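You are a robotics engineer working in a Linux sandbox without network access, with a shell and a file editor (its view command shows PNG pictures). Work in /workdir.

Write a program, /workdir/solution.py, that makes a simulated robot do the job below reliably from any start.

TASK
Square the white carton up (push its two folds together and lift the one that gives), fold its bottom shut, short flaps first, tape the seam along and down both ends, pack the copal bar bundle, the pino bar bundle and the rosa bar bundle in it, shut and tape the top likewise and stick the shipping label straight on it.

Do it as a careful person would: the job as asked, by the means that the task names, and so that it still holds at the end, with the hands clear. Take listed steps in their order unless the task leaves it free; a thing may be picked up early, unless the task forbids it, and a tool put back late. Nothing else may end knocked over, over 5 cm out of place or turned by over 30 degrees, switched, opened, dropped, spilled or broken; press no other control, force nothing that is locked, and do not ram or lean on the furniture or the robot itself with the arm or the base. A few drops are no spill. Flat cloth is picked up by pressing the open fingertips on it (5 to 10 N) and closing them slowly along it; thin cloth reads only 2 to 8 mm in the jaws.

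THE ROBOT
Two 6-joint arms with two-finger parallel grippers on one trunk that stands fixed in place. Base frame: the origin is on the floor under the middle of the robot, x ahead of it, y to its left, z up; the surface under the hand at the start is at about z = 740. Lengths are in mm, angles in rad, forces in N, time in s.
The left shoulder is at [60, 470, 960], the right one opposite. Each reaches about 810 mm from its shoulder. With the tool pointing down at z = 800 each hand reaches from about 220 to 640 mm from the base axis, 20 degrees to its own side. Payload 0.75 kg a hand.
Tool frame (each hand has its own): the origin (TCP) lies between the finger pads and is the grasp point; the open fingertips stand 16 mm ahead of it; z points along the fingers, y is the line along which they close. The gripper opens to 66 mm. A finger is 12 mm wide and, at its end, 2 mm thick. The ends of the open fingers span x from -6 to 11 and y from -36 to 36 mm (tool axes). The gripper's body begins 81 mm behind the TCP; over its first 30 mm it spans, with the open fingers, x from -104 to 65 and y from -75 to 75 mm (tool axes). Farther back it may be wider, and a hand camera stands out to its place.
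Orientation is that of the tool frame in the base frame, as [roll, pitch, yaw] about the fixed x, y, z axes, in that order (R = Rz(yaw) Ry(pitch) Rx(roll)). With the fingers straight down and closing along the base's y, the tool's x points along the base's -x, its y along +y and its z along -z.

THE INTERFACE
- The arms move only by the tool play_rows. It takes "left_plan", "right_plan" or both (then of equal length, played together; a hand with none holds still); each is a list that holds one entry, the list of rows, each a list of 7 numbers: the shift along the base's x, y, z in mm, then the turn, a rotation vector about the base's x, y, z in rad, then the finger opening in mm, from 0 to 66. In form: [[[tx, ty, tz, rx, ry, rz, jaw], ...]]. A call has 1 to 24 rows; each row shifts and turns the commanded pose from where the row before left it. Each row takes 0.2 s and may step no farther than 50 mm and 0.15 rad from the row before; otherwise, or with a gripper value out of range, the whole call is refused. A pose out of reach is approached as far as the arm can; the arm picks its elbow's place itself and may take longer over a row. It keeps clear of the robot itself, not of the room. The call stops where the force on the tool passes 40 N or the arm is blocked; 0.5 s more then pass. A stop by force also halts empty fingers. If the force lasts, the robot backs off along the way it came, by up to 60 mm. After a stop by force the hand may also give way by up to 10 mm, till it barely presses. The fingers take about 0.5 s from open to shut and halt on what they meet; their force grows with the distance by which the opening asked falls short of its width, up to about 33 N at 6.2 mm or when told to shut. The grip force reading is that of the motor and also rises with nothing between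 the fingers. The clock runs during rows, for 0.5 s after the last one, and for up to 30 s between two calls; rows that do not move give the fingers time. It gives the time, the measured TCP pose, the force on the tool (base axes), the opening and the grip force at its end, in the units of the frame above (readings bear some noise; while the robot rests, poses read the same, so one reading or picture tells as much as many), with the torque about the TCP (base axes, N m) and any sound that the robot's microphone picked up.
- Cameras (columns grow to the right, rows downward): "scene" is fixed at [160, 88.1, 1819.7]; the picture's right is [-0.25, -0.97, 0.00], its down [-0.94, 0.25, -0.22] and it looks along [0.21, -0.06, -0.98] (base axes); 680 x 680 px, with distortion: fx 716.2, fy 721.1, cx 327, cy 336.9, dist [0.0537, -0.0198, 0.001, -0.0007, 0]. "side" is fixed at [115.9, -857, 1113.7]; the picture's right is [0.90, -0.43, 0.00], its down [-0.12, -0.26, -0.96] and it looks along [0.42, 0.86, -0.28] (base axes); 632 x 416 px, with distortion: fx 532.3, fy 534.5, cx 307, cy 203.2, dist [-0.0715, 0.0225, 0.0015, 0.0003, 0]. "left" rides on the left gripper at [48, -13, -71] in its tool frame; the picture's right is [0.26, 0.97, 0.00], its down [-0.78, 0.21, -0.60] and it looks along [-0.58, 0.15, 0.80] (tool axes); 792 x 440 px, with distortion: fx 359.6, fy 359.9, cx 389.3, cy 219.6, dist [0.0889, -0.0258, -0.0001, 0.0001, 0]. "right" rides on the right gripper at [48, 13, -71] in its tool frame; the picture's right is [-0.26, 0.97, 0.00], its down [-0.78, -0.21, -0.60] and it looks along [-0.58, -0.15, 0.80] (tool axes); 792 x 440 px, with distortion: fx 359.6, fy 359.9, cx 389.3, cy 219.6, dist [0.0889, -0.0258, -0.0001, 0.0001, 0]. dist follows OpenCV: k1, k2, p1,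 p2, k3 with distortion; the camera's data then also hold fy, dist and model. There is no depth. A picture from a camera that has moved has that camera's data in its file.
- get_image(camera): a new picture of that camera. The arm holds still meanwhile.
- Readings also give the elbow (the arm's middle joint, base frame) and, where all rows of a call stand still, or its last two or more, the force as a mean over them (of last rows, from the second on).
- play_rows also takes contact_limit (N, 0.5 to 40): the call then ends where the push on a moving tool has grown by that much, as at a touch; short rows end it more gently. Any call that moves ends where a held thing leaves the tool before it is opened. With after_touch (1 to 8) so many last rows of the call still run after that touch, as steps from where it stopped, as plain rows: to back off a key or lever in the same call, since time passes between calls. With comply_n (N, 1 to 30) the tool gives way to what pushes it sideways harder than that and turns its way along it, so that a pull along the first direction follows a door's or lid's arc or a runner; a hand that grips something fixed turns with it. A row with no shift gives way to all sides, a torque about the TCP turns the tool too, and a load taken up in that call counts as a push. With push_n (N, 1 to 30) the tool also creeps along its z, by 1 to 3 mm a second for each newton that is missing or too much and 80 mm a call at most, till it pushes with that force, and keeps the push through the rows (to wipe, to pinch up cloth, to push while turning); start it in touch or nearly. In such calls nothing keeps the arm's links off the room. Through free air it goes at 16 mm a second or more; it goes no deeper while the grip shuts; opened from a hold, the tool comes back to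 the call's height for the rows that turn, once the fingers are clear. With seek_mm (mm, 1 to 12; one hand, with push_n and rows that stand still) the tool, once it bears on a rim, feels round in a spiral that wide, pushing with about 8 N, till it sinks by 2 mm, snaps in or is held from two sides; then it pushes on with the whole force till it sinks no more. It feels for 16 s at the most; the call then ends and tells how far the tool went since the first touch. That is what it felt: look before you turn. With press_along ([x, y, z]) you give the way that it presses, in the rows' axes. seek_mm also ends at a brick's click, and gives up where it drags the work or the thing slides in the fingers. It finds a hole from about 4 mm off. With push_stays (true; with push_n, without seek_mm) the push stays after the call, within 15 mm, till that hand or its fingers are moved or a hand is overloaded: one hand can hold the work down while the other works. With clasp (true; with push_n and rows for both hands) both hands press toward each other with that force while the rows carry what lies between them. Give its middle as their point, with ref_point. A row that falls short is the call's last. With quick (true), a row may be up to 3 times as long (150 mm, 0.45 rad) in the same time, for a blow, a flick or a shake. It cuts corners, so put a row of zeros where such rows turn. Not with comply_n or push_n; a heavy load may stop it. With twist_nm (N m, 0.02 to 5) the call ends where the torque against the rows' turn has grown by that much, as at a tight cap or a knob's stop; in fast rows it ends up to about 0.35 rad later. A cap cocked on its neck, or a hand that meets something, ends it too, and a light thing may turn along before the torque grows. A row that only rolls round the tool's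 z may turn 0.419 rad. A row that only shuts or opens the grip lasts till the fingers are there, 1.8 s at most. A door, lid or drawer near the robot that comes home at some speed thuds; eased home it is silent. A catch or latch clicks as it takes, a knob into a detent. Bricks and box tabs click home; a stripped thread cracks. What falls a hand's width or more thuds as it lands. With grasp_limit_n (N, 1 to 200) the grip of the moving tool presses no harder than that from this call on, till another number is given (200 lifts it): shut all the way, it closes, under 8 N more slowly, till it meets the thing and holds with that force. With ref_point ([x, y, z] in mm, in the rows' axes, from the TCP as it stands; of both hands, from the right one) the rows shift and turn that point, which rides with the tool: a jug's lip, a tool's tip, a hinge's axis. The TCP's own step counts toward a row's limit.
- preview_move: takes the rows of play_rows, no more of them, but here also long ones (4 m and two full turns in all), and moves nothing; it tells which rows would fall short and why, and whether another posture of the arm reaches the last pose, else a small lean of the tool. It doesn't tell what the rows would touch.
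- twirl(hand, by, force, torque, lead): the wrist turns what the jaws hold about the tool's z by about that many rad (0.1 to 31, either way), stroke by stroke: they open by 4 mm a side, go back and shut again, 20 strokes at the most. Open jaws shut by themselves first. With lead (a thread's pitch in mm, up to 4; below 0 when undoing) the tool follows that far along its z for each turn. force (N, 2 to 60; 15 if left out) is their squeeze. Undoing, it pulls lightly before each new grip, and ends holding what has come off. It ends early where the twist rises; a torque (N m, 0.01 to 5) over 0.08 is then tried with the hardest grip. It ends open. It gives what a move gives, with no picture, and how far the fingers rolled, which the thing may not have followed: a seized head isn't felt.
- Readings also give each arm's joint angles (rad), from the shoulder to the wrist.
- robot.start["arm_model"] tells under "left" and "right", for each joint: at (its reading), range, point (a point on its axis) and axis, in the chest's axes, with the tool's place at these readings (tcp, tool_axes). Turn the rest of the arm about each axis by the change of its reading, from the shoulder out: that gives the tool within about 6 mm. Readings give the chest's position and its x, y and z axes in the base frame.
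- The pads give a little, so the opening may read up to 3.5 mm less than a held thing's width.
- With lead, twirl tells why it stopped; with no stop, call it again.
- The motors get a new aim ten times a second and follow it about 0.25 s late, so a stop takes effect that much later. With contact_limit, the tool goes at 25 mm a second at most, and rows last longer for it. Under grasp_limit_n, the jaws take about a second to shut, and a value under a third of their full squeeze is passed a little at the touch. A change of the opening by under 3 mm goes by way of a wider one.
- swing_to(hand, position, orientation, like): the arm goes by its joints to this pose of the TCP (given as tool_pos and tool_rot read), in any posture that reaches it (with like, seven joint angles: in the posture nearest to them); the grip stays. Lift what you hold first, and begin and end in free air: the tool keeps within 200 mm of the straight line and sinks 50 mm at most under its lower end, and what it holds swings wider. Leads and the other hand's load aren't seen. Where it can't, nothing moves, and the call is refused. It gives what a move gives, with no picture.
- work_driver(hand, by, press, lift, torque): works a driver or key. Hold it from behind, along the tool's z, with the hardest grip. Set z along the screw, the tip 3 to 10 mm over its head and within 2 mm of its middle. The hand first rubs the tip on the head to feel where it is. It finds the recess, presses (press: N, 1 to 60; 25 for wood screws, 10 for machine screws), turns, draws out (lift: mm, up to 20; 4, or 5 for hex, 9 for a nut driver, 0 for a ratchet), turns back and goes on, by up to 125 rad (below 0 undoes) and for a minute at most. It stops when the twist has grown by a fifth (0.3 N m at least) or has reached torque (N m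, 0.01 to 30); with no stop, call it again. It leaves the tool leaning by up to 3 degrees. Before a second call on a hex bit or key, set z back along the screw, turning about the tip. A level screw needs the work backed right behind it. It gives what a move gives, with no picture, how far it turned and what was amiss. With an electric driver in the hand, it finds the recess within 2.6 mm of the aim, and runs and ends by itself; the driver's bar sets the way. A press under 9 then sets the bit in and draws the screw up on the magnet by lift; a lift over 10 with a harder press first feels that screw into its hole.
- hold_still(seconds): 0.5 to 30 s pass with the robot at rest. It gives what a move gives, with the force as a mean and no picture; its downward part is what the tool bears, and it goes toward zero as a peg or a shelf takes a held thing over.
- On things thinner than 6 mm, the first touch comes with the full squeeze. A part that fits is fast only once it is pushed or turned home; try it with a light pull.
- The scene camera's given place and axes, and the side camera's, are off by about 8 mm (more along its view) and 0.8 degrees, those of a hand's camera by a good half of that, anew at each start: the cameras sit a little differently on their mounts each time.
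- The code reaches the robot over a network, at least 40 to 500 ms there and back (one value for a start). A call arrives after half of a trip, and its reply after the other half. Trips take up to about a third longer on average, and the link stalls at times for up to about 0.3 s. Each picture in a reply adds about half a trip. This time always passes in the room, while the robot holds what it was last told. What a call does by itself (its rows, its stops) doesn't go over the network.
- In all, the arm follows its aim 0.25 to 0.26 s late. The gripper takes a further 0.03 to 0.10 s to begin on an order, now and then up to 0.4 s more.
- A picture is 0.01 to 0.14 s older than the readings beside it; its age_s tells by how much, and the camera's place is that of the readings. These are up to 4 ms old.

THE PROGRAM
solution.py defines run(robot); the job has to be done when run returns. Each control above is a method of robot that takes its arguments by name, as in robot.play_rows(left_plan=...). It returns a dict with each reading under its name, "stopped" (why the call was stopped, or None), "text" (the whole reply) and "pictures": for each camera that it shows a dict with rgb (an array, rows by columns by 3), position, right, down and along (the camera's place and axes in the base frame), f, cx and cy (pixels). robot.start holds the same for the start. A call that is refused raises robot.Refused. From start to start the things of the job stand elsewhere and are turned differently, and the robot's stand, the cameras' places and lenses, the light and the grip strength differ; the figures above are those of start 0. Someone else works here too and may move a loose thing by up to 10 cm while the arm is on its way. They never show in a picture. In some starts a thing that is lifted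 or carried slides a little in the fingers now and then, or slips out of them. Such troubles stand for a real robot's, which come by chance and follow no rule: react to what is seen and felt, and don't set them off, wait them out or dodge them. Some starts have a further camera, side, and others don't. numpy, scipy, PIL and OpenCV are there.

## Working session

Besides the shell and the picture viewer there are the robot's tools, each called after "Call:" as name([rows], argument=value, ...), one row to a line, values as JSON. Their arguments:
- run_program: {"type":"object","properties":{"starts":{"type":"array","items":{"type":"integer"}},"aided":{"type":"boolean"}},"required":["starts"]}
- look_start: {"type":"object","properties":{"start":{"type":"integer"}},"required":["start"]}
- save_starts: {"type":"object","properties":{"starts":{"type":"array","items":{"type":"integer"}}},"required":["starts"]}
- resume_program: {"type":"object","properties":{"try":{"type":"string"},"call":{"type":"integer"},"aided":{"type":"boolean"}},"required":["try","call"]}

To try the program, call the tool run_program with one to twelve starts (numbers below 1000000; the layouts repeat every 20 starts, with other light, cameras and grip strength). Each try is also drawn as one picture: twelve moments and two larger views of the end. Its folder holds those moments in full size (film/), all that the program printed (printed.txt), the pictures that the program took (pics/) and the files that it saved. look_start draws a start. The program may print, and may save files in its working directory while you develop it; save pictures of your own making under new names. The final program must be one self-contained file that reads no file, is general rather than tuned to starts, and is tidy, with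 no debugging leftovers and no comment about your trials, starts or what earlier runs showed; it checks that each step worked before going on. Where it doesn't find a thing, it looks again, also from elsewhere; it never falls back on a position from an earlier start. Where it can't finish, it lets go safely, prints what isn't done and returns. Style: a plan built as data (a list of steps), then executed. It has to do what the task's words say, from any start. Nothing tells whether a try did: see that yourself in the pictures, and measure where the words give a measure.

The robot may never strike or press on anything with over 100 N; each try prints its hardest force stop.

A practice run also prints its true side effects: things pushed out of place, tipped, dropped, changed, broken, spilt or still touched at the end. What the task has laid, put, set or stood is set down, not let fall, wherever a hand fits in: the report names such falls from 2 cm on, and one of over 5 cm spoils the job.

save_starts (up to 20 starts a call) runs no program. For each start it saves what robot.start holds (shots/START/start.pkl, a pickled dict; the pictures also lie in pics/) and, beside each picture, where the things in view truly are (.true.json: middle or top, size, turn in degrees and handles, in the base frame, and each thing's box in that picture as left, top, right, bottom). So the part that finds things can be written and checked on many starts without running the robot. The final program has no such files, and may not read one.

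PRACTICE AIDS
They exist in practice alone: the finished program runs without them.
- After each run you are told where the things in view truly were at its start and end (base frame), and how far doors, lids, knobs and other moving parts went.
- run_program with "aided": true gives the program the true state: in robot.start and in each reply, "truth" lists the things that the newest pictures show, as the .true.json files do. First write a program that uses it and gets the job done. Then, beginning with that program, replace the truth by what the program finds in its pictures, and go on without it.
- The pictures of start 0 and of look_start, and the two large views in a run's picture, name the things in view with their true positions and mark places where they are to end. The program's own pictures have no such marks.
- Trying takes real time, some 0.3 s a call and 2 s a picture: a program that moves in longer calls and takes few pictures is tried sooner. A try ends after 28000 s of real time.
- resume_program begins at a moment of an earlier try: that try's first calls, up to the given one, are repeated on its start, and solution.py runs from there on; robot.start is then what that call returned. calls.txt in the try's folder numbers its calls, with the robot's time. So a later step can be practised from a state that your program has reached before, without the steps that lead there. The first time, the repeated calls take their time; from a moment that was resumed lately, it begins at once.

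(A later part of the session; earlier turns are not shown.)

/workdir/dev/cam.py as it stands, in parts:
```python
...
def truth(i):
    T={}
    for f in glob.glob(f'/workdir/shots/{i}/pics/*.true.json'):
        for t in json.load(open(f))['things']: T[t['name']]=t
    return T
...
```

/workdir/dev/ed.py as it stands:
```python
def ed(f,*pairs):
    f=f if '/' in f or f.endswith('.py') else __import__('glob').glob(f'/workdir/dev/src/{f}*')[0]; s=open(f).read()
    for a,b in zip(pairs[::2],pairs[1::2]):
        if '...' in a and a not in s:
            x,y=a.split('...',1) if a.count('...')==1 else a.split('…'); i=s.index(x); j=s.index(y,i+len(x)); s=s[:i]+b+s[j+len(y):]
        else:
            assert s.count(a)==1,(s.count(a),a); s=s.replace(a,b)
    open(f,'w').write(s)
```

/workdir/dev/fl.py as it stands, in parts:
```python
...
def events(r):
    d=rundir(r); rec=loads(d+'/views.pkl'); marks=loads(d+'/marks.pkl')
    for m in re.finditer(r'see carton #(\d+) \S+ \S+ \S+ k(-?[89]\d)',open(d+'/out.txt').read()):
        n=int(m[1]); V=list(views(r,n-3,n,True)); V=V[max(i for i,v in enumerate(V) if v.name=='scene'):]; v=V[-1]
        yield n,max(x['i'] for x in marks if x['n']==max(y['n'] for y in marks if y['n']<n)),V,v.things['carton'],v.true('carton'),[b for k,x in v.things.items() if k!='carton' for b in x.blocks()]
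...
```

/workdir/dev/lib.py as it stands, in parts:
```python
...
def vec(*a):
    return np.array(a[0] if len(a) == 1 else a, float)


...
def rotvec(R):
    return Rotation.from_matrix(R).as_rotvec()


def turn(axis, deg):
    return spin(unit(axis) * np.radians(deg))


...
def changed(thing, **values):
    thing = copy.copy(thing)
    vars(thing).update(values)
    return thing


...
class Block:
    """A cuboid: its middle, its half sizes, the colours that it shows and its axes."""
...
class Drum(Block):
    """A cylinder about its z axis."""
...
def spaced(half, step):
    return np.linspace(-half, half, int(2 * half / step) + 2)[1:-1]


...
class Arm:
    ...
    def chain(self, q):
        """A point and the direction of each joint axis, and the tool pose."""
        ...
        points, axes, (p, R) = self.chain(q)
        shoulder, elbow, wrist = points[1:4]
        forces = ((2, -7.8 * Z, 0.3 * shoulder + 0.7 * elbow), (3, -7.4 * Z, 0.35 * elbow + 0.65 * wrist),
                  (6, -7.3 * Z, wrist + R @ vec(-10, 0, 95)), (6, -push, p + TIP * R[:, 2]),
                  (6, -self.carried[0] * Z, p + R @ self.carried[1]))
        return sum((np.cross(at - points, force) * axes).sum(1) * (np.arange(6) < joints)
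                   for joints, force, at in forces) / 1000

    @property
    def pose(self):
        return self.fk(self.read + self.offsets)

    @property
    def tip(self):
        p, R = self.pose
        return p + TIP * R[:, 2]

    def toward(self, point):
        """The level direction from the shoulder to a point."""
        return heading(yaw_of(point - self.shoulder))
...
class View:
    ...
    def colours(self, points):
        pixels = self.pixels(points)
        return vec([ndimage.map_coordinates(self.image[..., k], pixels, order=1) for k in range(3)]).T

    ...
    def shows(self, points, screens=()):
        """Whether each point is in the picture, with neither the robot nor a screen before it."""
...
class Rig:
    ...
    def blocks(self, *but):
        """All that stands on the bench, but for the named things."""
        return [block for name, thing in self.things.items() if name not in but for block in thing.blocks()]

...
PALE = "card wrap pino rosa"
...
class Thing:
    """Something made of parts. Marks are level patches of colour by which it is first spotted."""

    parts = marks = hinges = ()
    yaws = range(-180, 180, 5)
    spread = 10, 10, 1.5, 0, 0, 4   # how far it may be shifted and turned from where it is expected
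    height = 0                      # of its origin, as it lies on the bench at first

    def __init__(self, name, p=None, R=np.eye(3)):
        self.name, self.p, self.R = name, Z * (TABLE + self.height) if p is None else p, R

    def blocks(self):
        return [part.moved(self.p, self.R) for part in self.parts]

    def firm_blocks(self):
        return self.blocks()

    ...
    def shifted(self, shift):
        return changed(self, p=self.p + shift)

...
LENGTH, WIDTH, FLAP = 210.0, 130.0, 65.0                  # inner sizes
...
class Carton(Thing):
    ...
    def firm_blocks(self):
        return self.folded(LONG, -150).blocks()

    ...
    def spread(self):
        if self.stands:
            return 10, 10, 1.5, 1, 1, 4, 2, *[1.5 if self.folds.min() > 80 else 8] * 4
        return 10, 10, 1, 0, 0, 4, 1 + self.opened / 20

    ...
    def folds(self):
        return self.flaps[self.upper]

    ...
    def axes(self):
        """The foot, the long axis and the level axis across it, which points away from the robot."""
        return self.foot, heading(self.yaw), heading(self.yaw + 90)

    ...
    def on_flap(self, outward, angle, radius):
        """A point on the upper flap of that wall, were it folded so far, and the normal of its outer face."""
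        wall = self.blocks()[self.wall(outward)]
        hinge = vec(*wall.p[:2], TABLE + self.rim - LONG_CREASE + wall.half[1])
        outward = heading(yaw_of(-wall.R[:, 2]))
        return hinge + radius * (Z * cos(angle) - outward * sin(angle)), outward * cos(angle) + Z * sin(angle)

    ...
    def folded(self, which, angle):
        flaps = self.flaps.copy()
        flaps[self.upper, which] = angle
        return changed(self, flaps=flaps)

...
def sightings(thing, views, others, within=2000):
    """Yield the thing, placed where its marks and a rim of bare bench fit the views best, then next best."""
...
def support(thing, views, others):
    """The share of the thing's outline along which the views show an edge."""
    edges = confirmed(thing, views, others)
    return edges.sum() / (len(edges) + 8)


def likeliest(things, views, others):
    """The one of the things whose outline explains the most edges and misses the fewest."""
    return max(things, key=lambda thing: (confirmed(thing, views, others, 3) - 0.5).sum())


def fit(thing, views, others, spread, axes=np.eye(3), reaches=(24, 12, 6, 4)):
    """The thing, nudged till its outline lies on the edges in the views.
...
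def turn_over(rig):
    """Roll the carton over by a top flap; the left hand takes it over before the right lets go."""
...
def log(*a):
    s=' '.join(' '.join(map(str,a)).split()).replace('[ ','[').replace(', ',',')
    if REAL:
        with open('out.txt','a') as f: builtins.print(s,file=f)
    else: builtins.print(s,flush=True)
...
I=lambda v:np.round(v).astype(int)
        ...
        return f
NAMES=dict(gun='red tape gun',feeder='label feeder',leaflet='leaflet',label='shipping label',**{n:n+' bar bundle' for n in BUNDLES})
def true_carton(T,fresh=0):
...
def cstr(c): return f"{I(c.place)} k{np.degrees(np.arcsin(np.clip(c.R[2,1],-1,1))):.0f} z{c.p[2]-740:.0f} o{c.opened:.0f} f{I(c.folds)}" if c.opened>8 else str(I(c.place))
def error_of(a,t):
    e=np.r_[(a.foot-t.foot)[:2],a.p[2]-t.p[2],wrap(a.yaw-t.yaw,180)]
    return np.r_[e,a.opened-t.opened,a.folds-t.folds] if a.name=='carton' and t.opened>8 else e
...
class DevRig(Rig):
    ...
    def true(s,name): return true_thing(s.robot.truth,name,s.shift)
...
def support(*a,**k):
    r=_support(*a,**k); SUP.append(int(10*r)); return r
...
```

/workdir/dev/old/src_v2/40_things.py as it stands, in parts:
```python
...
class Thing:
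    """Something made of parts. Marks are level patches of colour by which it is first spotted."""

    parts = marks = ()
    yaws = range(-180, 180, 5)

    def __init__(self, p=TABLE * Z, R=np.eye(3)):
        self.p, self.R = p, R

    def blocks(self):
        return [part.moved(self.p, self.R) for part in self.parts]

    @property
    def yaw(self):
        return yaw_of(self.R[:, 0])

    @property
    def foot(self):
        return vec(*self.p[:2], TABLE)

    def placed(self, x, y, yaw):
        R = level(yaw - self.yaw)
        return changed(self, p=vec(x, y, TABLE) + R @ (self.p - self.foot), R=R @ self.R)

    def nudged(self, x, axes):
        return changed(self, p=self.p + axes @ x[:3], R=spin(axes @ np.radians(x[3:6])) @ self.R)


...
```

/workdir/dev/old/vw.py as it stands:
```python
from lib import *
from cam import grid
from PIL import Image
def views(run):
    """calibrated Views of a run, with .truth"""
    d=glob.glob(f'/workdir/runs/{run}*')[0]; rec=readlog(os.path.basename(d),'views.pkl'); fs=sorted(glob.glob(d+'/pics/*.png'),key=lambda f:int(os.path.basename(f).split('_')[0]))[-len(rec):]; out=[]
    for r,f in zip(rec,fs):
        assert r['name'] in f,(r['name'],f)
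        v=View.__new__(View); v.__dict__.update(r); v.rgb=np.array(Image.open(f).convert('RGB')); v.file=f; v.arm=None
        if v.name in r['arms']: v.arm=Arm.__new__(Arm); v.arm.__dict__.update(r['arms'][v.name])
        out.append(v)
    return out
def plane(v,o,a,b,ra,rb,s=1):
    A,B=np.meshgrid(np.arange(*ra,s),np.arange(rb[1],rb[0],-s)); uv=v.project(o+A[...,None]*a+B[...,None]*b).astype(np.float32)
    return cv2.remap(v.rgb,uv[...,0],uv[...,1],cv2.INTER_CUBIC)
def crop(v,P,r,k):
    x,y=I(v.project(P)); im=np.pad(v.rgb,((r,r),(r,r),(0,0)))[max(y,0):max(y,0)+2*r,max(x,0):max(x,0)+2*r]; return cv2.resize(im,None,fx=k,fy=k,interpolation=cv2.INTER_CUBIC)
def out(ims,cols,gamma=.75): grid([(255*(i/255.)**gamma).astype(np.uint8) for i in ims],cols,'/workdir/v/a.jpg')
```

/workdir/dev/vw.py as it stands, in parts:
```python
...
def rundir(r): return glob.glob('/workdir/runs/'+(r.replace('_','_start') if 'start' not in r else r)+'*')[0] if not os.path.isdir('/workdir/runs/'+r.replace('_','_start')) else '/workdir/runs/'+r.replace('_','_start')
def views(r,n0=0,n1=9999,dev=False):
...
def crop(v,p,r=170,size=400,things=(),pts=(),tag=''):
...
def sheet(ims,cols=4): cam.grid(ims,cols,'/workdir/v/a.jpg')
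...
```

```bash
cd /workdir/dev && export OMP_NUM_THREADS=1; rm /tmp/c/fl_*; python3 - <<'E'
from ed import ed
ed('45','def reshaped(thing, views, others):...        if share > most:\n','''FLAP_ANGLES = np.arange(-70, 96, 1.5)


def flutes(carton, wall, views, others):
    """How clearly the views show the striped cut edge of an upper flap, for each angle that it may have."""
    parts = carton.blocks()
    flap = parts.pop(4 + 4 * carton.upper + wall)
    middles = vec([carton.on_flap(-parts[wall].R[:, 2], angle, FLAP)[0] for angle in FLAP_ANGLES])
    points, total = middles[:, None] + np.outer(spaced(flap.half[0] - 3, 1), flap.R[:, 0]), 0
    for view in views:
        shade = np.log(view.colours(points)[..., 0])
        before, here, after = shade[:, :-8], shade[:, 4:-4], shade[:, 8:]   # the flutes are 8 mm apart
        stripes = np.abs(here - (before + after) / 2) - np.abs(after - before)
        total += np.sqrt(np.maximum((stripes * view.shows(points[:, 4:-4], others + parts)).mean(1), 0))
    return ndimage.gaussian_filter1d(total, 0.7)


def reshaped(carton, views, others):
    """The carton, fitted with its upper flaps or, if it lies, its walls at the angles that are seen."""
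    if carton.stands:
        for wall in 0, 2, 1, 3:
            clearness = flutes(carton, wall, views, others)
            if clearness.max() > 0.2:
                carton = carton.folded(wall, FLAP_ANGLES[clearness.argmax()])
        return fit(carton, views, others, carton.spread)
    share = support(carton, views, others)
    if share > 0.75:
        return carton
    other = likeliest([changed(carton, opened=angle) for angle in range(2, 105, 3)], views, others)
    other = fit(other, views, others, other.spread)
    return other if support(other, views, others) > share + 0.08 else carton


def recognise(guesses, views, others, doubted=0):
    """The first guess that fits the views, fitted; the first few are doubted, unless they fit very well."""
    found, most = None, 0.52
    for count, guess in enumerate(guesses):
        thing = fit(guess, views, others, guess.spread)
        if isinstance(thing, Carton) and (count == 0 or support(thing, views, others) > 0.3):
            thing = reshaped(thing, views, others)
        share = support(thing, views, others)
        if share > most:
''')
ed('40','parts = marks = hinges = ()','parts = marks = ()',
'''    @property
    def hinges(self):...range(-60, 91, 6))]

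''','',
'2, *[1.5 if self.folds.min() > 80 else 8] * 4','2, *[1.5 if self.folds.min() > 80 else 6, 1.5] * 2')
E
./mk.py; cat > t1.py <<'E'
from fl import *
for r in sys.argv[1:]:
    E=[]
    for n,i,V,th,t,others in events(r):
        if r=='074_75' and n>287: th=th.folded(1,0)
        SUP.clear(); t0=time.time(); f=recognise(itertools.chain([th],sightings(th,V,others,160)),V,others,1)
        e=error_of(f,t); E.append(np.abs(e))
        if np.abs(e).max()>5: log(r,n,i,cstr(t),'prior',I(th.folds),'err',I(e),SUP,f'{time.time()-t0:.0f}s')
    log(r,len(E),np.mean(E,0))
E
python3 t1.py 074_75 074_72 074_69 074_68 074_70 > /tmp/c/a & python3 t1.py 074_76 074_74 074_79 074_73 074_77 > /tmp/c/b; wait; cat /tmp/c/a /tmp/c/b; cat src/60_carton.py
```

```text
23 09:11
074_75 287 16 [350 -110 -91] k87 z55 o88 f[1 0 0 24] prior [0 0 0 0] err [0 3 -5 0 -4 0 -1 1 -20] [8] 0s
074_75 17 [0.2 0.7 1.5 0.3 0.5 1.3 1.7 0.9 1.8]
074_72 257 8 [370 -157 -42] k-90 z114 o87 f[53 92 53 89] prior [51 91 51 77] err [0 2 1 0 0 -1 0 -2 -12] [7,7,7] 1s
074_72 266 8 [370 -157 -42] k-90 z114 o87 f[53 92 53 89] prior [51 91 51 73] err [0 2 1 0 0 -2 0 -2 -16] [7,7,7] 1s
074_72 275 8 [370 -157 -42] k-90 z114 o87 f[53 92 53 89] prior [51 91 51 72] err [0 2 1 0 -1 -1 0 -3 -17] [7,7,7] 1s
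074_72 284 8 [370 -157 -42] k-90 z114 o87 f[53 92 53 89] prior [51 91 51 71] err [1 2 1 0 -1 -2 -1 -2 -17] [7,7,7] 1s
074_72 10 [0.6 1.7 1. 0.3 0.4 1.9 0.8 1.8 7. ]
074_69 296 16 [352 -113 -89] k87 z55 o87 f[0 0 -1 23] prior [0 0 0 0] err [-1 -1 0 0 0 -2 0 1 -10] [7,7,7] 1s
074_69 26 [0.5 0.6 0.5 0.2 0.3 1.5 1.4 0.7 1.3]
074_68 276 16 [356 -109 -91] k88 z53 o88 f[1 0 0 18] prior [0 0 0 0] err [0 2 -1 1 0 0 -2 0 -6] [8] 0s
074_68 281 16 [356 -109 -91] k88 z53 o88 f[1 0 0 18] prior [1 -2 0 15] err [0 2 0 1 0 1 -2 0 -10] [8] 0s
074_68 24 [0.6 0.9 0.6 0.3 0.6 1.9 1.7 0.8 1.4]
074_70 276 16 [357 -112 -89] k87 z55 o87 f[0 0 0 16] prior [0 0 0 0] err [-1 2 -1 0 -1 0 -1 -1 -13] [7,2,2] 1s
074_70 23 [0.4 0.5 0.5 0.2 0.4 1.4 1.5 0.9 1.1]
074_76 291 16 [354 -115 -90] k86 z56 o88 f[0 0 -1 20] prior [0 0 0 0] err [0 17 -6 0 0 0 0 -1 -21] [7,3,4] 1s
074_76 23 [0.9 1.5 0.9 0.2 0.3 1.1 1.7 1.3 1.7]
074_74 26 [0.4 0.4 0.8 0.2 0.5 1.5 1.3 1. 0.9]
074_79 296 16 [357 -112 -92] k89 z52 o88 f[0 0 -1 18] prior [0 0 0 0] err [0 3 -2 1 2 3 0 1 -7] [7,6,7] 1s
074_79 27 [0.6 1.2 0.5 0.5 0.4 1.1 2.2 1.7 1. ]
074_73 295 16 [352 -110 -92] k88 z54 o90 f[1 0 0 18] prior [0 0 0 0] err [0 19 -5 0 1 1 0 0 -20] [6,4,2] 1s
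074_73 300 16 [352 -110 -92] k88 z53 o90 f[1 0 0 18] prior [2 -3 0 12] err [-1 6 -1 0 -2 1 -3 0 -8] [7,3,3] 1s
074_73 26 [0.4 2. 1.2 0.2 0.5 1.2 1.8 1.1 1.9]
074_77 232 16 [358 -110 -91] k88 z53 o89 f[1 0 -1 19] prior [0 0 0 0] err [-2 -1 1 0 2 0 -1 0 -10] [8] 0s
074_77 237 16 [359 -110 -91] k88 z53 o89 f[1 0 -1 19] prior [-1 -3 0 17] err [-2 -1 2 0 2 0 -3 1 -10] [8] 0s
074_77 24 [1. 0.6 0.9 0.3 0.4 1.8 1.2 1. 1.3]
# ---------------------------------------------------------------- steps: handling the carton

@Motion("drag the flat carton", (25, 38, 47), (25, 10, 38), (0, 45, -45, 85, -85), (190, 130, None), (1, 3, 0.4))
def dragging(rig, place, left_tilt, right_tilt, across, along, bend):
    def at(arm, carton, up=0, **way):
        foot, u, n = carton.axes
        spot = u * (-90 if arm is rig.left else along) + n * across if along else u * WIDTH / 2
        tip = foot + spot + Z * (FLOOR + 1 + up)
        return Way(tip=tip, R=leaning(arm.toward(tip), left_tilt if arm is rig.left else right_tilt, -Z), **way)

    start, path, arms = rig.carton, rig.carton.sliding(place, bend), rig.arms if along else [rig.right]
    yield {arm: [at(arm, start, 85 + WIDTH * sin(start.opened), jaw=0, hop=True)] for arm in arms}
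    yield {arm: [at(arm, start, 8), at(arm, start, push=-10 * Z, rows=3),
                 *(at(arm, carton, push=-10 * Z, speed=60, leaves=carton) for carton in path), stay(),
                 at(arm, path[-1], 10, rows=2), at(arm, path[-1], 90)] for arm in arms}


def by_flap(start, path, turned, shift, tilt, sense):
    """One hand's routes over an upper flap, onto it, and with it along a path; turned tells which flap."""
    def at(carton, up=0, **way):
        point, normal = carton.on_flap(heading(carton.yaw + turned), bent, 46)
        along = unit(np.cross(Z, normal))
        return Way(tip=point + along * shift + Z * up, R=leaning(along, tilt, along * sense), **way)

    bent = np.clip(start.fold(heading(start.yaw + turned)), -15, 15)
    return ([at(start, 70, jaw=44, hop=True)], [at(start, speed=80), stay(), stay(3, jaw=0)],
            [*(at(carton, 7, speed=100, leaves=carton) for carton in (start, *path)),
             at(path[-1], rows=2), stay(3, jaw=30), at(path[-1], 50, speed=100)])


@Motion("carry the carton by a long flap", (0, 20, -20, 35, -35), (1, -1))
def taking_over(rig, place, tilt, sense):
    for route in by_flap(rig.carton, rig.carton.sliding(place), -90, -60, tilt, sense):
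        yield {rig.left: route}


@Motion("carry the carton by its short flaps", (35, 45, 20), (0, 20, 35, -20), (1, -1), (1, -1))
def carrying(rig, place, left_tilt, right_tilt, left_sense, right_sense):
    start, skew = rig.carton, np.clip(rig.carton.opened - 90, -22, 22)
    path = changed(start, opened=90).sliding(place)
    path += [changed(start, opened=90 - skew).placed(*place)] * int(abs(skew)) + path[-1:]
    for routes in zip(by_flap(start, path, 180, -20, left_tilt, left_sense),
                      by_flap(start, path, 0, -20, right_tilt, right_sense)):
        yield dict(zip(rig.arms, routes))


@Motion("slide the carton", (33, 40), (43, 35, 25))
def clasping(rig, place, left_tilt, right_tilt):
    def route(arm, tilt, sense, edge, jaw):
        inward = u * arm.side
        R = leaning(inward, tilt, Z * sense)

        def at(carton, gap, force=0, up=0, **way):
            grip = start.grip(foot + Z * (start.rim - 60) - inward * (END + CARD / 2 + gap) - R[:, 0] * edge, R)
            return carton.gripped(grip, Z * up, jaw=jaw, push=carton.axes[1] * arm.side * force, **way)

        return [at(start, 35, up=85, hop=True), at(start, 10), at(start, 0, 10, speed=15), stay(),
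                *(at(carton, 0, 10, 3, speed=80, leaves=carton) for carton in path),
                at(path[-1], 12, speed=40), at(path[-1], 45, up=100)]

    start, (foot, u, _), path = rig.carton, rig.carton.axes, rig.carton.sliding(place)
    yield {rig.left: route(rig.left, left_tilt, -1, -6, 0), rig.right: route(rig.right, right_tilt, 1, 11, 50)}


# As the carton opens: the angle, the right hand's push along and down, the left hand's, and the speed.
OPENING = ((5, 27, 0, 25, 6, 15), (10, 28, -2, 25, 6, 14), (20, 22, -2, 22, 5, 40), (32, 13, -2, 13, 5, 40),
           (45, 10, 0, 10, 4, 50), (60, 8, 2, 8, 4, 50), (70, 7, 5, 7, 4, 50))
OVERFOLD = (98, 3, 18), (110, 1, 15), (122, 0, 12), (134, 0, 11)


@Motion("square the carton", (33, 40, 26), (25, 20, 30), (-15, 10))
def squaring(rig, left_tilt, right_tilt, across):
    carton, (left, right), (foot, u, n) = rig.carton, rig.arms, rig.carton.axes
    stop = foot + n * across - u * (LENGTH / 2 + 2)
    hinge = foot + n * across + u * (LENGTH / 2 + 2) + 2 * Z

    def fold(angle):
        return hinge + WIDTH * (u * cos(angle) + Z * sin(angle))

    def lifting(angle, along, down, speed=50):
        return Way(tip=fold(angle), push=-u * along - Z * down, speed=speed, leaves=changed(carton, opened=angle))

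    def backing(angle, along):
        return Way(tip=stop + 32 * (u * cos(angle) + Z * sin(angle)), push=u * along, speed=40)

    def opening(stages):
        return {left: [stay(), *(Way(push=u * along - Z * down) for *_, along, down, _ in stages)],
                right: [stay(), *(lifting(*stage[:3], stage[5]) for stage in stages)]}

    opened = Carton.opened if carton.flat else carton.opened
    start, stages = fold(opened), [stage for stage in OPENING if stage[0] > opened] or OPENING[-1:]
    yield {left: [Way(tip=stop - 12 * u + 90 * Z, R=leaning(u, left_tilt, -n), jaw=0, hop=True)],
           right: [Way(tip=start + 14 * u + 90 * Z, R=leaning(-u, right_tilt, -n), jaw=0, hop=True)]}
    yield {left: [Way(tip=stop - 12 * u + 16 * Z), Way(by=-12 * Z, rows=3)],
           right: [Way(tip=start + 14 * u + 10 * Z), Way(by=-12 * Z)]}
    yield {arm: [Way(by=-11 * Z)] for arm in rig.arms}   # as far as they may feel for the bench
    yield {left: [Way(tip=stop - 12 * u), Way(tip=stop + 2 * u, speed=15), stay()],
           right: [Way(tip=start + 14 * u, speed=15), Way(tip=start - 2 * u), stay()]}
    squeeze = u * stages[0][1]
    yield {left: [Way(push=squeeze / 5 - 6 * Z), Way(push=squeeze - 6 * Z, rows=4)],
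           right: [Way(push=-squeeze / 5), Way(push=-squeeze)]}
    yield opening(stages[:-3])
    yield opening(stages[-3:])
    yield {left: [backing(70, 7)]}   # higher up, the hand is out of the rising wall's way
    yield {left: [backing(80, 5), backing(90, 2)], right: [lifting(80, 6, 12), lifting(90, 5, 20)]}
    yield {left: [Way(by=15 * Z - 20 * u), Way(by=110 * Z - 105 * u)]}
    yield {right: [*(lifting(*stage) for stage in OVERFOLD), stay(42),
                   lifting(120, 0, 8), lifting(105, 0, 5), lifting(97, 0, 0),
                   Way(by=8 * u + 25 * Z, speed=60, leaves=changed(carton, opened=88))]}


def square_up(rig):
    """Push the folds together, lift the one that gives, and overfold so that the carton stays square."""
    if rig.carton.opened < 80:
        down, _, touch, squeeze, begin, *rest = approach(rig, "carton", squaring)
        carton, (left, right) = rig.carton, rig.arms
        rig.go(down)
        floors = rig.feel_down(left, right) if carton.flat else dict.fromkeys(rig.arms, 0)
        rig.go({arm: [changed(way, by=Z * floors[arm]) for way in touch[arm][:2]] for arm in rig.arms})
        rig.trim(right, touch[right][1].tip[2] + floors[right])
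        touching = {arm: [Way(*arm.goal, speed=50)] for arm in rig.arms}
        rig.go(squeeze)
        check(norm(right.pose[0] - right.goal[0]) < 15, "the finger slips over the fold")
        rig.go(begin)
        if norm(left.tip - right.tip) > LENGTH + WIDTH - 6:
            rig.go(touching)
            rig.note(carton)
            raise Trouble("the fold does not give")
        rig.go(*rest)
        locate(rig, "carton")
    check(rig.carton.opened > 80, "the carton is not square")


@Motion("stand the carton up", (0, -15, 15, -30, 30), (0, 25, -25), (0, -30, 30), (38, 35))
def upending(rig, place, swivel, ahead, aside, slant):
    lying = changed(rig.carton, opened=max(rig.carton.opened, 80))
    start = lying.shifted(6 * lying.R[:, 1])   # the finger's flank meets the upper flap and sets the grip's depth
    grip = start.parts[5].p + (0, 1.1 * slant - 64, -4), frame(vec(0, sin(slant), -cos(slant)), -Y)
    shift = place + (ahead, aside, swivel - 180) - start.place
    path = [start.rolled(*(start.p[:2] + t * shift[:2]), t * shift[2], -90 * t, 2 + 9 * t) for t in fractions(10)]
    before, after = (carton.R @ grip[1][:, 2] for carton in (start, path[-1]))
    yield {rig.right: [lying.gripped(grip, 70 * Z - 75 * before, jaw=36, hop=True)]}
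    yield {rig.right: [lying.gripped(grip, -75 * before), lying.gripped(grip, -8 * before, speed=90),
                       start.gripped(grip, speed=30), stay(), stay(3, jaw=0),
                       *(carton.brought(grip) for carton in path), path[-1].shifted(-10 * Z).brought(grip, rows=2),
                       stay(3, jaw=30), path[-1].gripped(grip, 10 * Z - 60 * after), Way(by=50 * Z)]}


def stand_up(rig):
    """Take the squared carton by a short bottom flap and stand it on its top flaps."""
    if not rig.carton.stands:
        rig.park(rig.left)
        place, _ = TAPING.best_place(rig.supposing(rig.carton.rolled(0, 0, 180, -90)))
        rig.go(*approach(rig, "carton", upending, place))
        locate(rig, "carton")
    check(rig.carton.stands and rig.carton.upper == BOTTOM, "the carton does not stand bottom up")


@Motion("turn the carton over", (0, -15, 15, -30), (26, 32), (-1, 1))
def turning(rig, swivel, slope, side):
    start, (left, right), (foot, u, n) = rig.carton, rig.arms, rig.carton.axes
    lid = foot + side * 46 * n + Z * (start.rim + 7)   # beside the tape

    def grip(dip=0):
        return start.grip(foot + 86 * u + side * SIDE * n + 20 * Z, leaning(-u, 90 - slope + dip, -Z))

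    path = {t: start.rolled(*start.p[:2], swivel * t, 180 * side * t, 2 + 4 * t) for t in fractions(20)}
    end = path[1].shifted(-6 * Z)
    yield {left: [Way(tip=lid + 30 * Z, R=leaning(heading(-70), 35, -Z), jaw=0, hop=True)],
           right: [start.gripped(grip(), 50 * u + 80 * Z, jaw=26, hop=True), start.gripped(grip(), 50 * u + 40 * Z)]}
    yield {left: [Way(tip=lid + 2 * Z), Way(tip=lid - 2 * Z, push=-20 * Z, rows=3)],
           right: [start.gripped(grip(), 45 * u), stay(), start.gripped(grip(), 25 * u, speed=30),
                   start.gripped(grip(), push=-4 * u, speed=30), stay(), stay(3, jaw=0)]}
    yield {left: [Way(by=30 * Z), Way(by=80 * Z + 160 * Y)]}
    yield {right: [*(carton.brought(grip(75 * max(t - 0.8, 0))) for t, carton in path.items()), end.brought(grip(15))]}
    yield {right: [stay(3, jaw=16), Way(by=30 * Z + 8 * u, speed=80),
                   Way(by=70 * Z + 10 * u, R=end.gripped(grip(35)).R, speed=80)]}


def turn_over(rig):
    """Roll the carton over by a top flap; the left hand takes it over before the right lets go."""
    if rig.carton.upper == BOTTOM:
        *roll, let_go = approach(rig, "carton", turning)
        before = rig.carton
        rig.go(*roll)
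        if shows_tape(rig.glance(), before, before.foot + Z * before.rim, Z):
            rig.note(before)
            raise Trouble("the carton has not come along")
        take, carry = approach(rig, "carton", taking_over, PACKING.best_place(rig)[0], free=[rig.left])
        rig.go(take, let_go, {rig.right: [Way(by=60 * Z - 50 * rig.right.toward(rig.right.tip))]}, carry)
        locate(rig, "carton")
    check(rig.carton.stands and rig.carton.upper == TOP, "the carton does not stand top up")
```

```bash
cd /workdir/dev && export OMP_NUM_THREADS=1; python3 - <<'E'
from ed import ed
ed('60','    end = path[1].shifted(-6 * Z)\n','    end = path[1].shifted(-6 * Z).folded(path[1].wall(u), 20)   # the inner finger pushes a short flap aside\n')
E
./mk.py; cat > t1.py <<'E'
from fl import *
for r in sys.argv[1:]:
    d=rundir(r); m=re.search(r'=16 turn_over.*\n(?:.*\n)*?see carton #(\d+) \S+ \S+ \S+ k[89]',open(d+'/out.txt').read())
    if not m: continue
    n=int(m[1]); V=list(views(r,n-3,n,True)); v=V[-1]; th=v.things['carton']; t=v.true('carton'); others=[b for k,x in v.things.items() if k!='carton' for b in x.blocks()]
    th=th.folded(th.wall(th.axes[1]),20); s=''
    for W in V,[v for v in V if v.name!='side']:
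        SUP.clear(); f=recognise(itertools.chain([th],sightings(th,W,others,160)),W,others,1); s+=f' | {I(error_of(f,t)) if f else None} {SUP[:1]}'
    log(r,n,'prior',I(error_of(th,t)[:4]),I(np.degrees(rotvec(t.R@th.R.T))),s)
E
python3 t1.py 074_{68,69,70,73,74,75,76,77,79} > /tmp/c/a & python3 t1.py 071_{50,51,52,53,59,61,62,63,66,67} > /tmp/c/b; wait; cat /tmp/c/a /tmp/c/b
```

```text
23 09:13
074_68 276 prior [-7 2 -2 1] [-2 -1 -1] | [0 2 -1 1 0 0 -2 0 -6] [8] | [0 3 -1 1 0 0 -1 0 -7] [8]
074_69 296 prior [-1 5 -6 -1] [-3 0 1] | [-1 -1 0 0 0 -1 0 1 -9] [7] | [-1 0 -2 0 -1 1 0 -1 -9] [8]
074_70 276 prior [-6 2 -6 0] [-3 0 0] | [-1 2 -1 0 -1 0 -1 -1 -13] [7] | [-2 2 -4 1 0 3 0 -3 -11] [7]
074_73 295 prior [-3 0 -4 0] [-1 0 0] | [-1 2 1 0 -1 1 0 1 -6] [7] | [-1 2 -4 1 -1 2 0 -1 -6] [8]
074_74 347 prior [-3 -2 -2 0] [0 0 0] | [0 0 1 0 0 -1 0 2 -1] [8] | [-1 0 -1 1 0 1 0 1 -1] [9]
074_75 287 prior [0 1 -7 0] [-3 0 0] | [0 0 -4 1 0 -2 0 4 -2] [8] | [1 -1 -8 1 0 -1 0 0 -2] [8]
074_76 291 prior [-3 6 -8 0] [-4 0 0] | [0 2 0 0 0 -2 0 2 -11] [8] | [-1 5 -5 0 0 2 0 -3 -11] [8]
074_77 232 prior [-5 1 -2 0] [-2 0 0] | [-2 -1 2 0 2 0 0 1 -10] [8] | [-2 3 -1 0 -2 1 0 -1 -6] [8]
074_79 296 prior [-3 4 -2 0] [-2 0 0] | [0 2 0 1 2 3 -1 0 -5] [7] | [0 3 1 0 1 3 0 0 -6] [7]
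071_50 251 prior [-1 3 -5 0] [-2 0 0] | [0 1 -4 0 0 -3 0 0 -8] [7] | [-1 2 -3 0 -1 0 0 -1 -8] [8]
071_51 345 prior [0 4 -5 0] [-2 0 0] | [-1 8 -2 0 0 -2 0 1 -6] [8] | [-2 9 -4 0 -1 0 0 -1 -7] [8]
071_52 334 prior [0 5 -3 0] [-3 1 0] | [-1 2 2 0 0 -1 -1 2 -8] [8] | [0 2 -2 0 -1 1 0 -1 -8] [7]
071_53 298 prior [-5 0 -1 0] [0 -1 0] | [-1 0 1 1 -1 -1 0 2 -1] [8] | [-1 -1 -1 1 0 0 0 0 -1] [8]
071_59 284 prior [-6 5 -4 0] [-2 0 0] | [-1 2 1 -1 0 -1 -1 3 -2] [7] | [1 2 -5 0 0 1 0 6 -3] [7]
071_61 234 prior [-4 3 -6 0] [-3 1 0] | [-1 0 -1 0 1 -2 0 2 -10] [7] | [-3 7 -5 1 0 2 0 -3 -11] [8]
071_62 263 prior [1 3 -4 -1] [-1 1 1] | [-1 0 1 0 0 -4 0 2 -4] [7] | [-2 1 -3 1 0 1 0 -2 -4] [9]
071_63 285 prior [-1 6 -5 0] [-2 1 0] | [-1 1 -2 0 0 -1 0 1 -4] [7] | [-1 2 -6 0 -1 0 0 -1 -3] [8]
071_66 254 prior [-8 -1 -3 1] [-1 -1 -1] | [1 1 -3 0 0 -3 1 2 -3] [7] | [-1 2 -2 0 0 2 1 -1 -2] [8]
071_67 279 prior [1 10 -7 0] [-5 0 0] | [-1 1 0 0 0 -2 -8 -24 -15] [6] | [-2 2 -10 0 -1 0 0 -2 -15] [8]
```

```bash
cd /workdir/dev && export OMP_NUM_THREADS=1; python3 - <<'E'
from ed import ed
ed('40','''    def firm_blocks(self):
        return self.blocks()
''','''    def firm_blocks(self):
        return self.blocks()

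    def guises(self):
        """The ways in which it may lie, wherever that is."""
        return [self]
''','''    firmness = 1.0                               # how hard it is pressed on, against the usual
''','''    firmness = 1.0                               # how hard it is pressed on, against the usual
    side = 1                                     # -1 if it has fallen on the wrong side
''','''    marks = (Block((5, 0, 40), (58, 9, 0), "red"), Drum((130, 26.5, 53), (33, 33, 0), "red"),
             Drum((130, 26.5, 53), (50, 50, 0), "red tape"))
''','''
    @property
    def marks(self):
        if self.side < 0:
            return (Block((-3, 0, 38), (50, 9, 0), "red"), Block((115, -9, 55), (40, 18, 0), PALE + " slate"),
                    Block((130, -64, 53), (25, 8, 0), "red tape"))
        return (Block((5, 0, 40), (58, 9, 0), "red"), Drum((130, 26.5, 53), (33, 33, 0), "red"),
                Drum((130, 26.5, 53), (50, 50, 0), "red tape"))
''','''        return self.p + self.R @ self.roller
''','''        return self.p + self.R @ self.roller

    def guises(self):
        return [changed(self, side=side) for side in (1, -1)]

    def placed(self, x, y, yaw):
        gun = super().placed(x, y, yaw)
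        return gun if self.side > 0 else changed(gun, p=gun.p - 5 * Z, R=gun.R @ turn(Y, -4) @ turn(X, 180))
''')
ed('45','''            found = recognise(itertools.chain([state], sightings(state, some, others, within)), some, others, 1)
''','''            searches = [sightings(guise, some, others, within) for guise in state.guises()]
            guesses = itertools.chain([state], itertools.chain.from_iterable(zip(*searches)))
            found = recognise(guesses, some, others, len(searches))
''')
E
./mk.py; cat > t1.py <<'E'
from vw import *
ims=[]
for r,n0,n1 in ('074_72',245,248),('070_56',0,9999):
    V=list(views(r,n0,n1,True))[-4:]; v=V[-1]; t=v.truth['red tape gun']; log(t,[v.name for v in V]); th=v.things['gun']; others=[b for k,x in v.things.items() if k!='gun' for b in x.blocks()]
    T=changed(th,side=-1).placed(*v.true('gun').place)
    for g in th.guises():
        for s in sightings(g,V,others):
            f=fit(s,V,others,s.spread); log(g.side,I(s.place),I(f.place),f'{support(f,V,others):.2f}',I(T.place))
    ims+=[crop(v,T.p+T.R[:,0]*95,170,380,[T]) for v in V]
sheet(ims)
E
python3 t1.py
```

```text
23 09:14
{'name': 'red tape gun','centre': [537.0,-478.0,767.0],'size': [307.0,125.0,58.0],'yaw': 133.0,'tilt': 176,'foot_top_z': [727.0,808.0],'handles': [[589.0,-558.0,761.0]],'n': 242} ['scene','side','left','right']
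1 [864 -664 30] [864 -664 30] 0.00 [598 -557 134]
1 [804 -560 -70] [804 -560 -70] 0.00 [598 -557 134]
1 [860 -716 -40] [860 -716 -40] 0.00 [598 -557 134]
1 [740 -568 -25] [740 -568 -25] 0.00 [598 -557 134]
-1 [600 -560 135] [596 -556 133] 0.68 [598 -557 134]
-1 [748 -572 -25] [748 -572 -25] 0.00 [598 -557 134]
-1 [860 -704 -75] [858 -705 -76] 0.02 [598 -557 134]
-1 [240 -596 -80] [242 -596 -79] 0.03 [598 -557 134]
{'name': 'red tape gun','centre': [274.0,-503.0,767.0],'size': [307.0,125.0,58.0],'yaw': 73.0,'tilt': 176,'foot_top_z': [726.0,809.0],'handles': [[230.0,-587.0,760.0]],'n': 361} ['scene','side','left','right']
1 [648 -488 35] [648 -488 35] 0.00 [234 -589 73]
1 [796 -456 -140] [796 -456 -140] 0.00 [234 -589 73]
1 [436 96 160] [424 97 162] 0.09 [234 -589 73]
1 [844 -416 -140] [844 -416 -140] 0.00 [234 -589 73]
-1 [640 -488 35] [641 -489 35] 0.00 [234 -589 73]
-1 [420 100 -180] [412 100 -179] 0.03 [234 -589 73]
-1 [896 -820 165] [895 -820 165] 0.01 [234 -589 73]
-1 [252 -652 90] [251 -645 89] 0.15 [234 -589 73]
```

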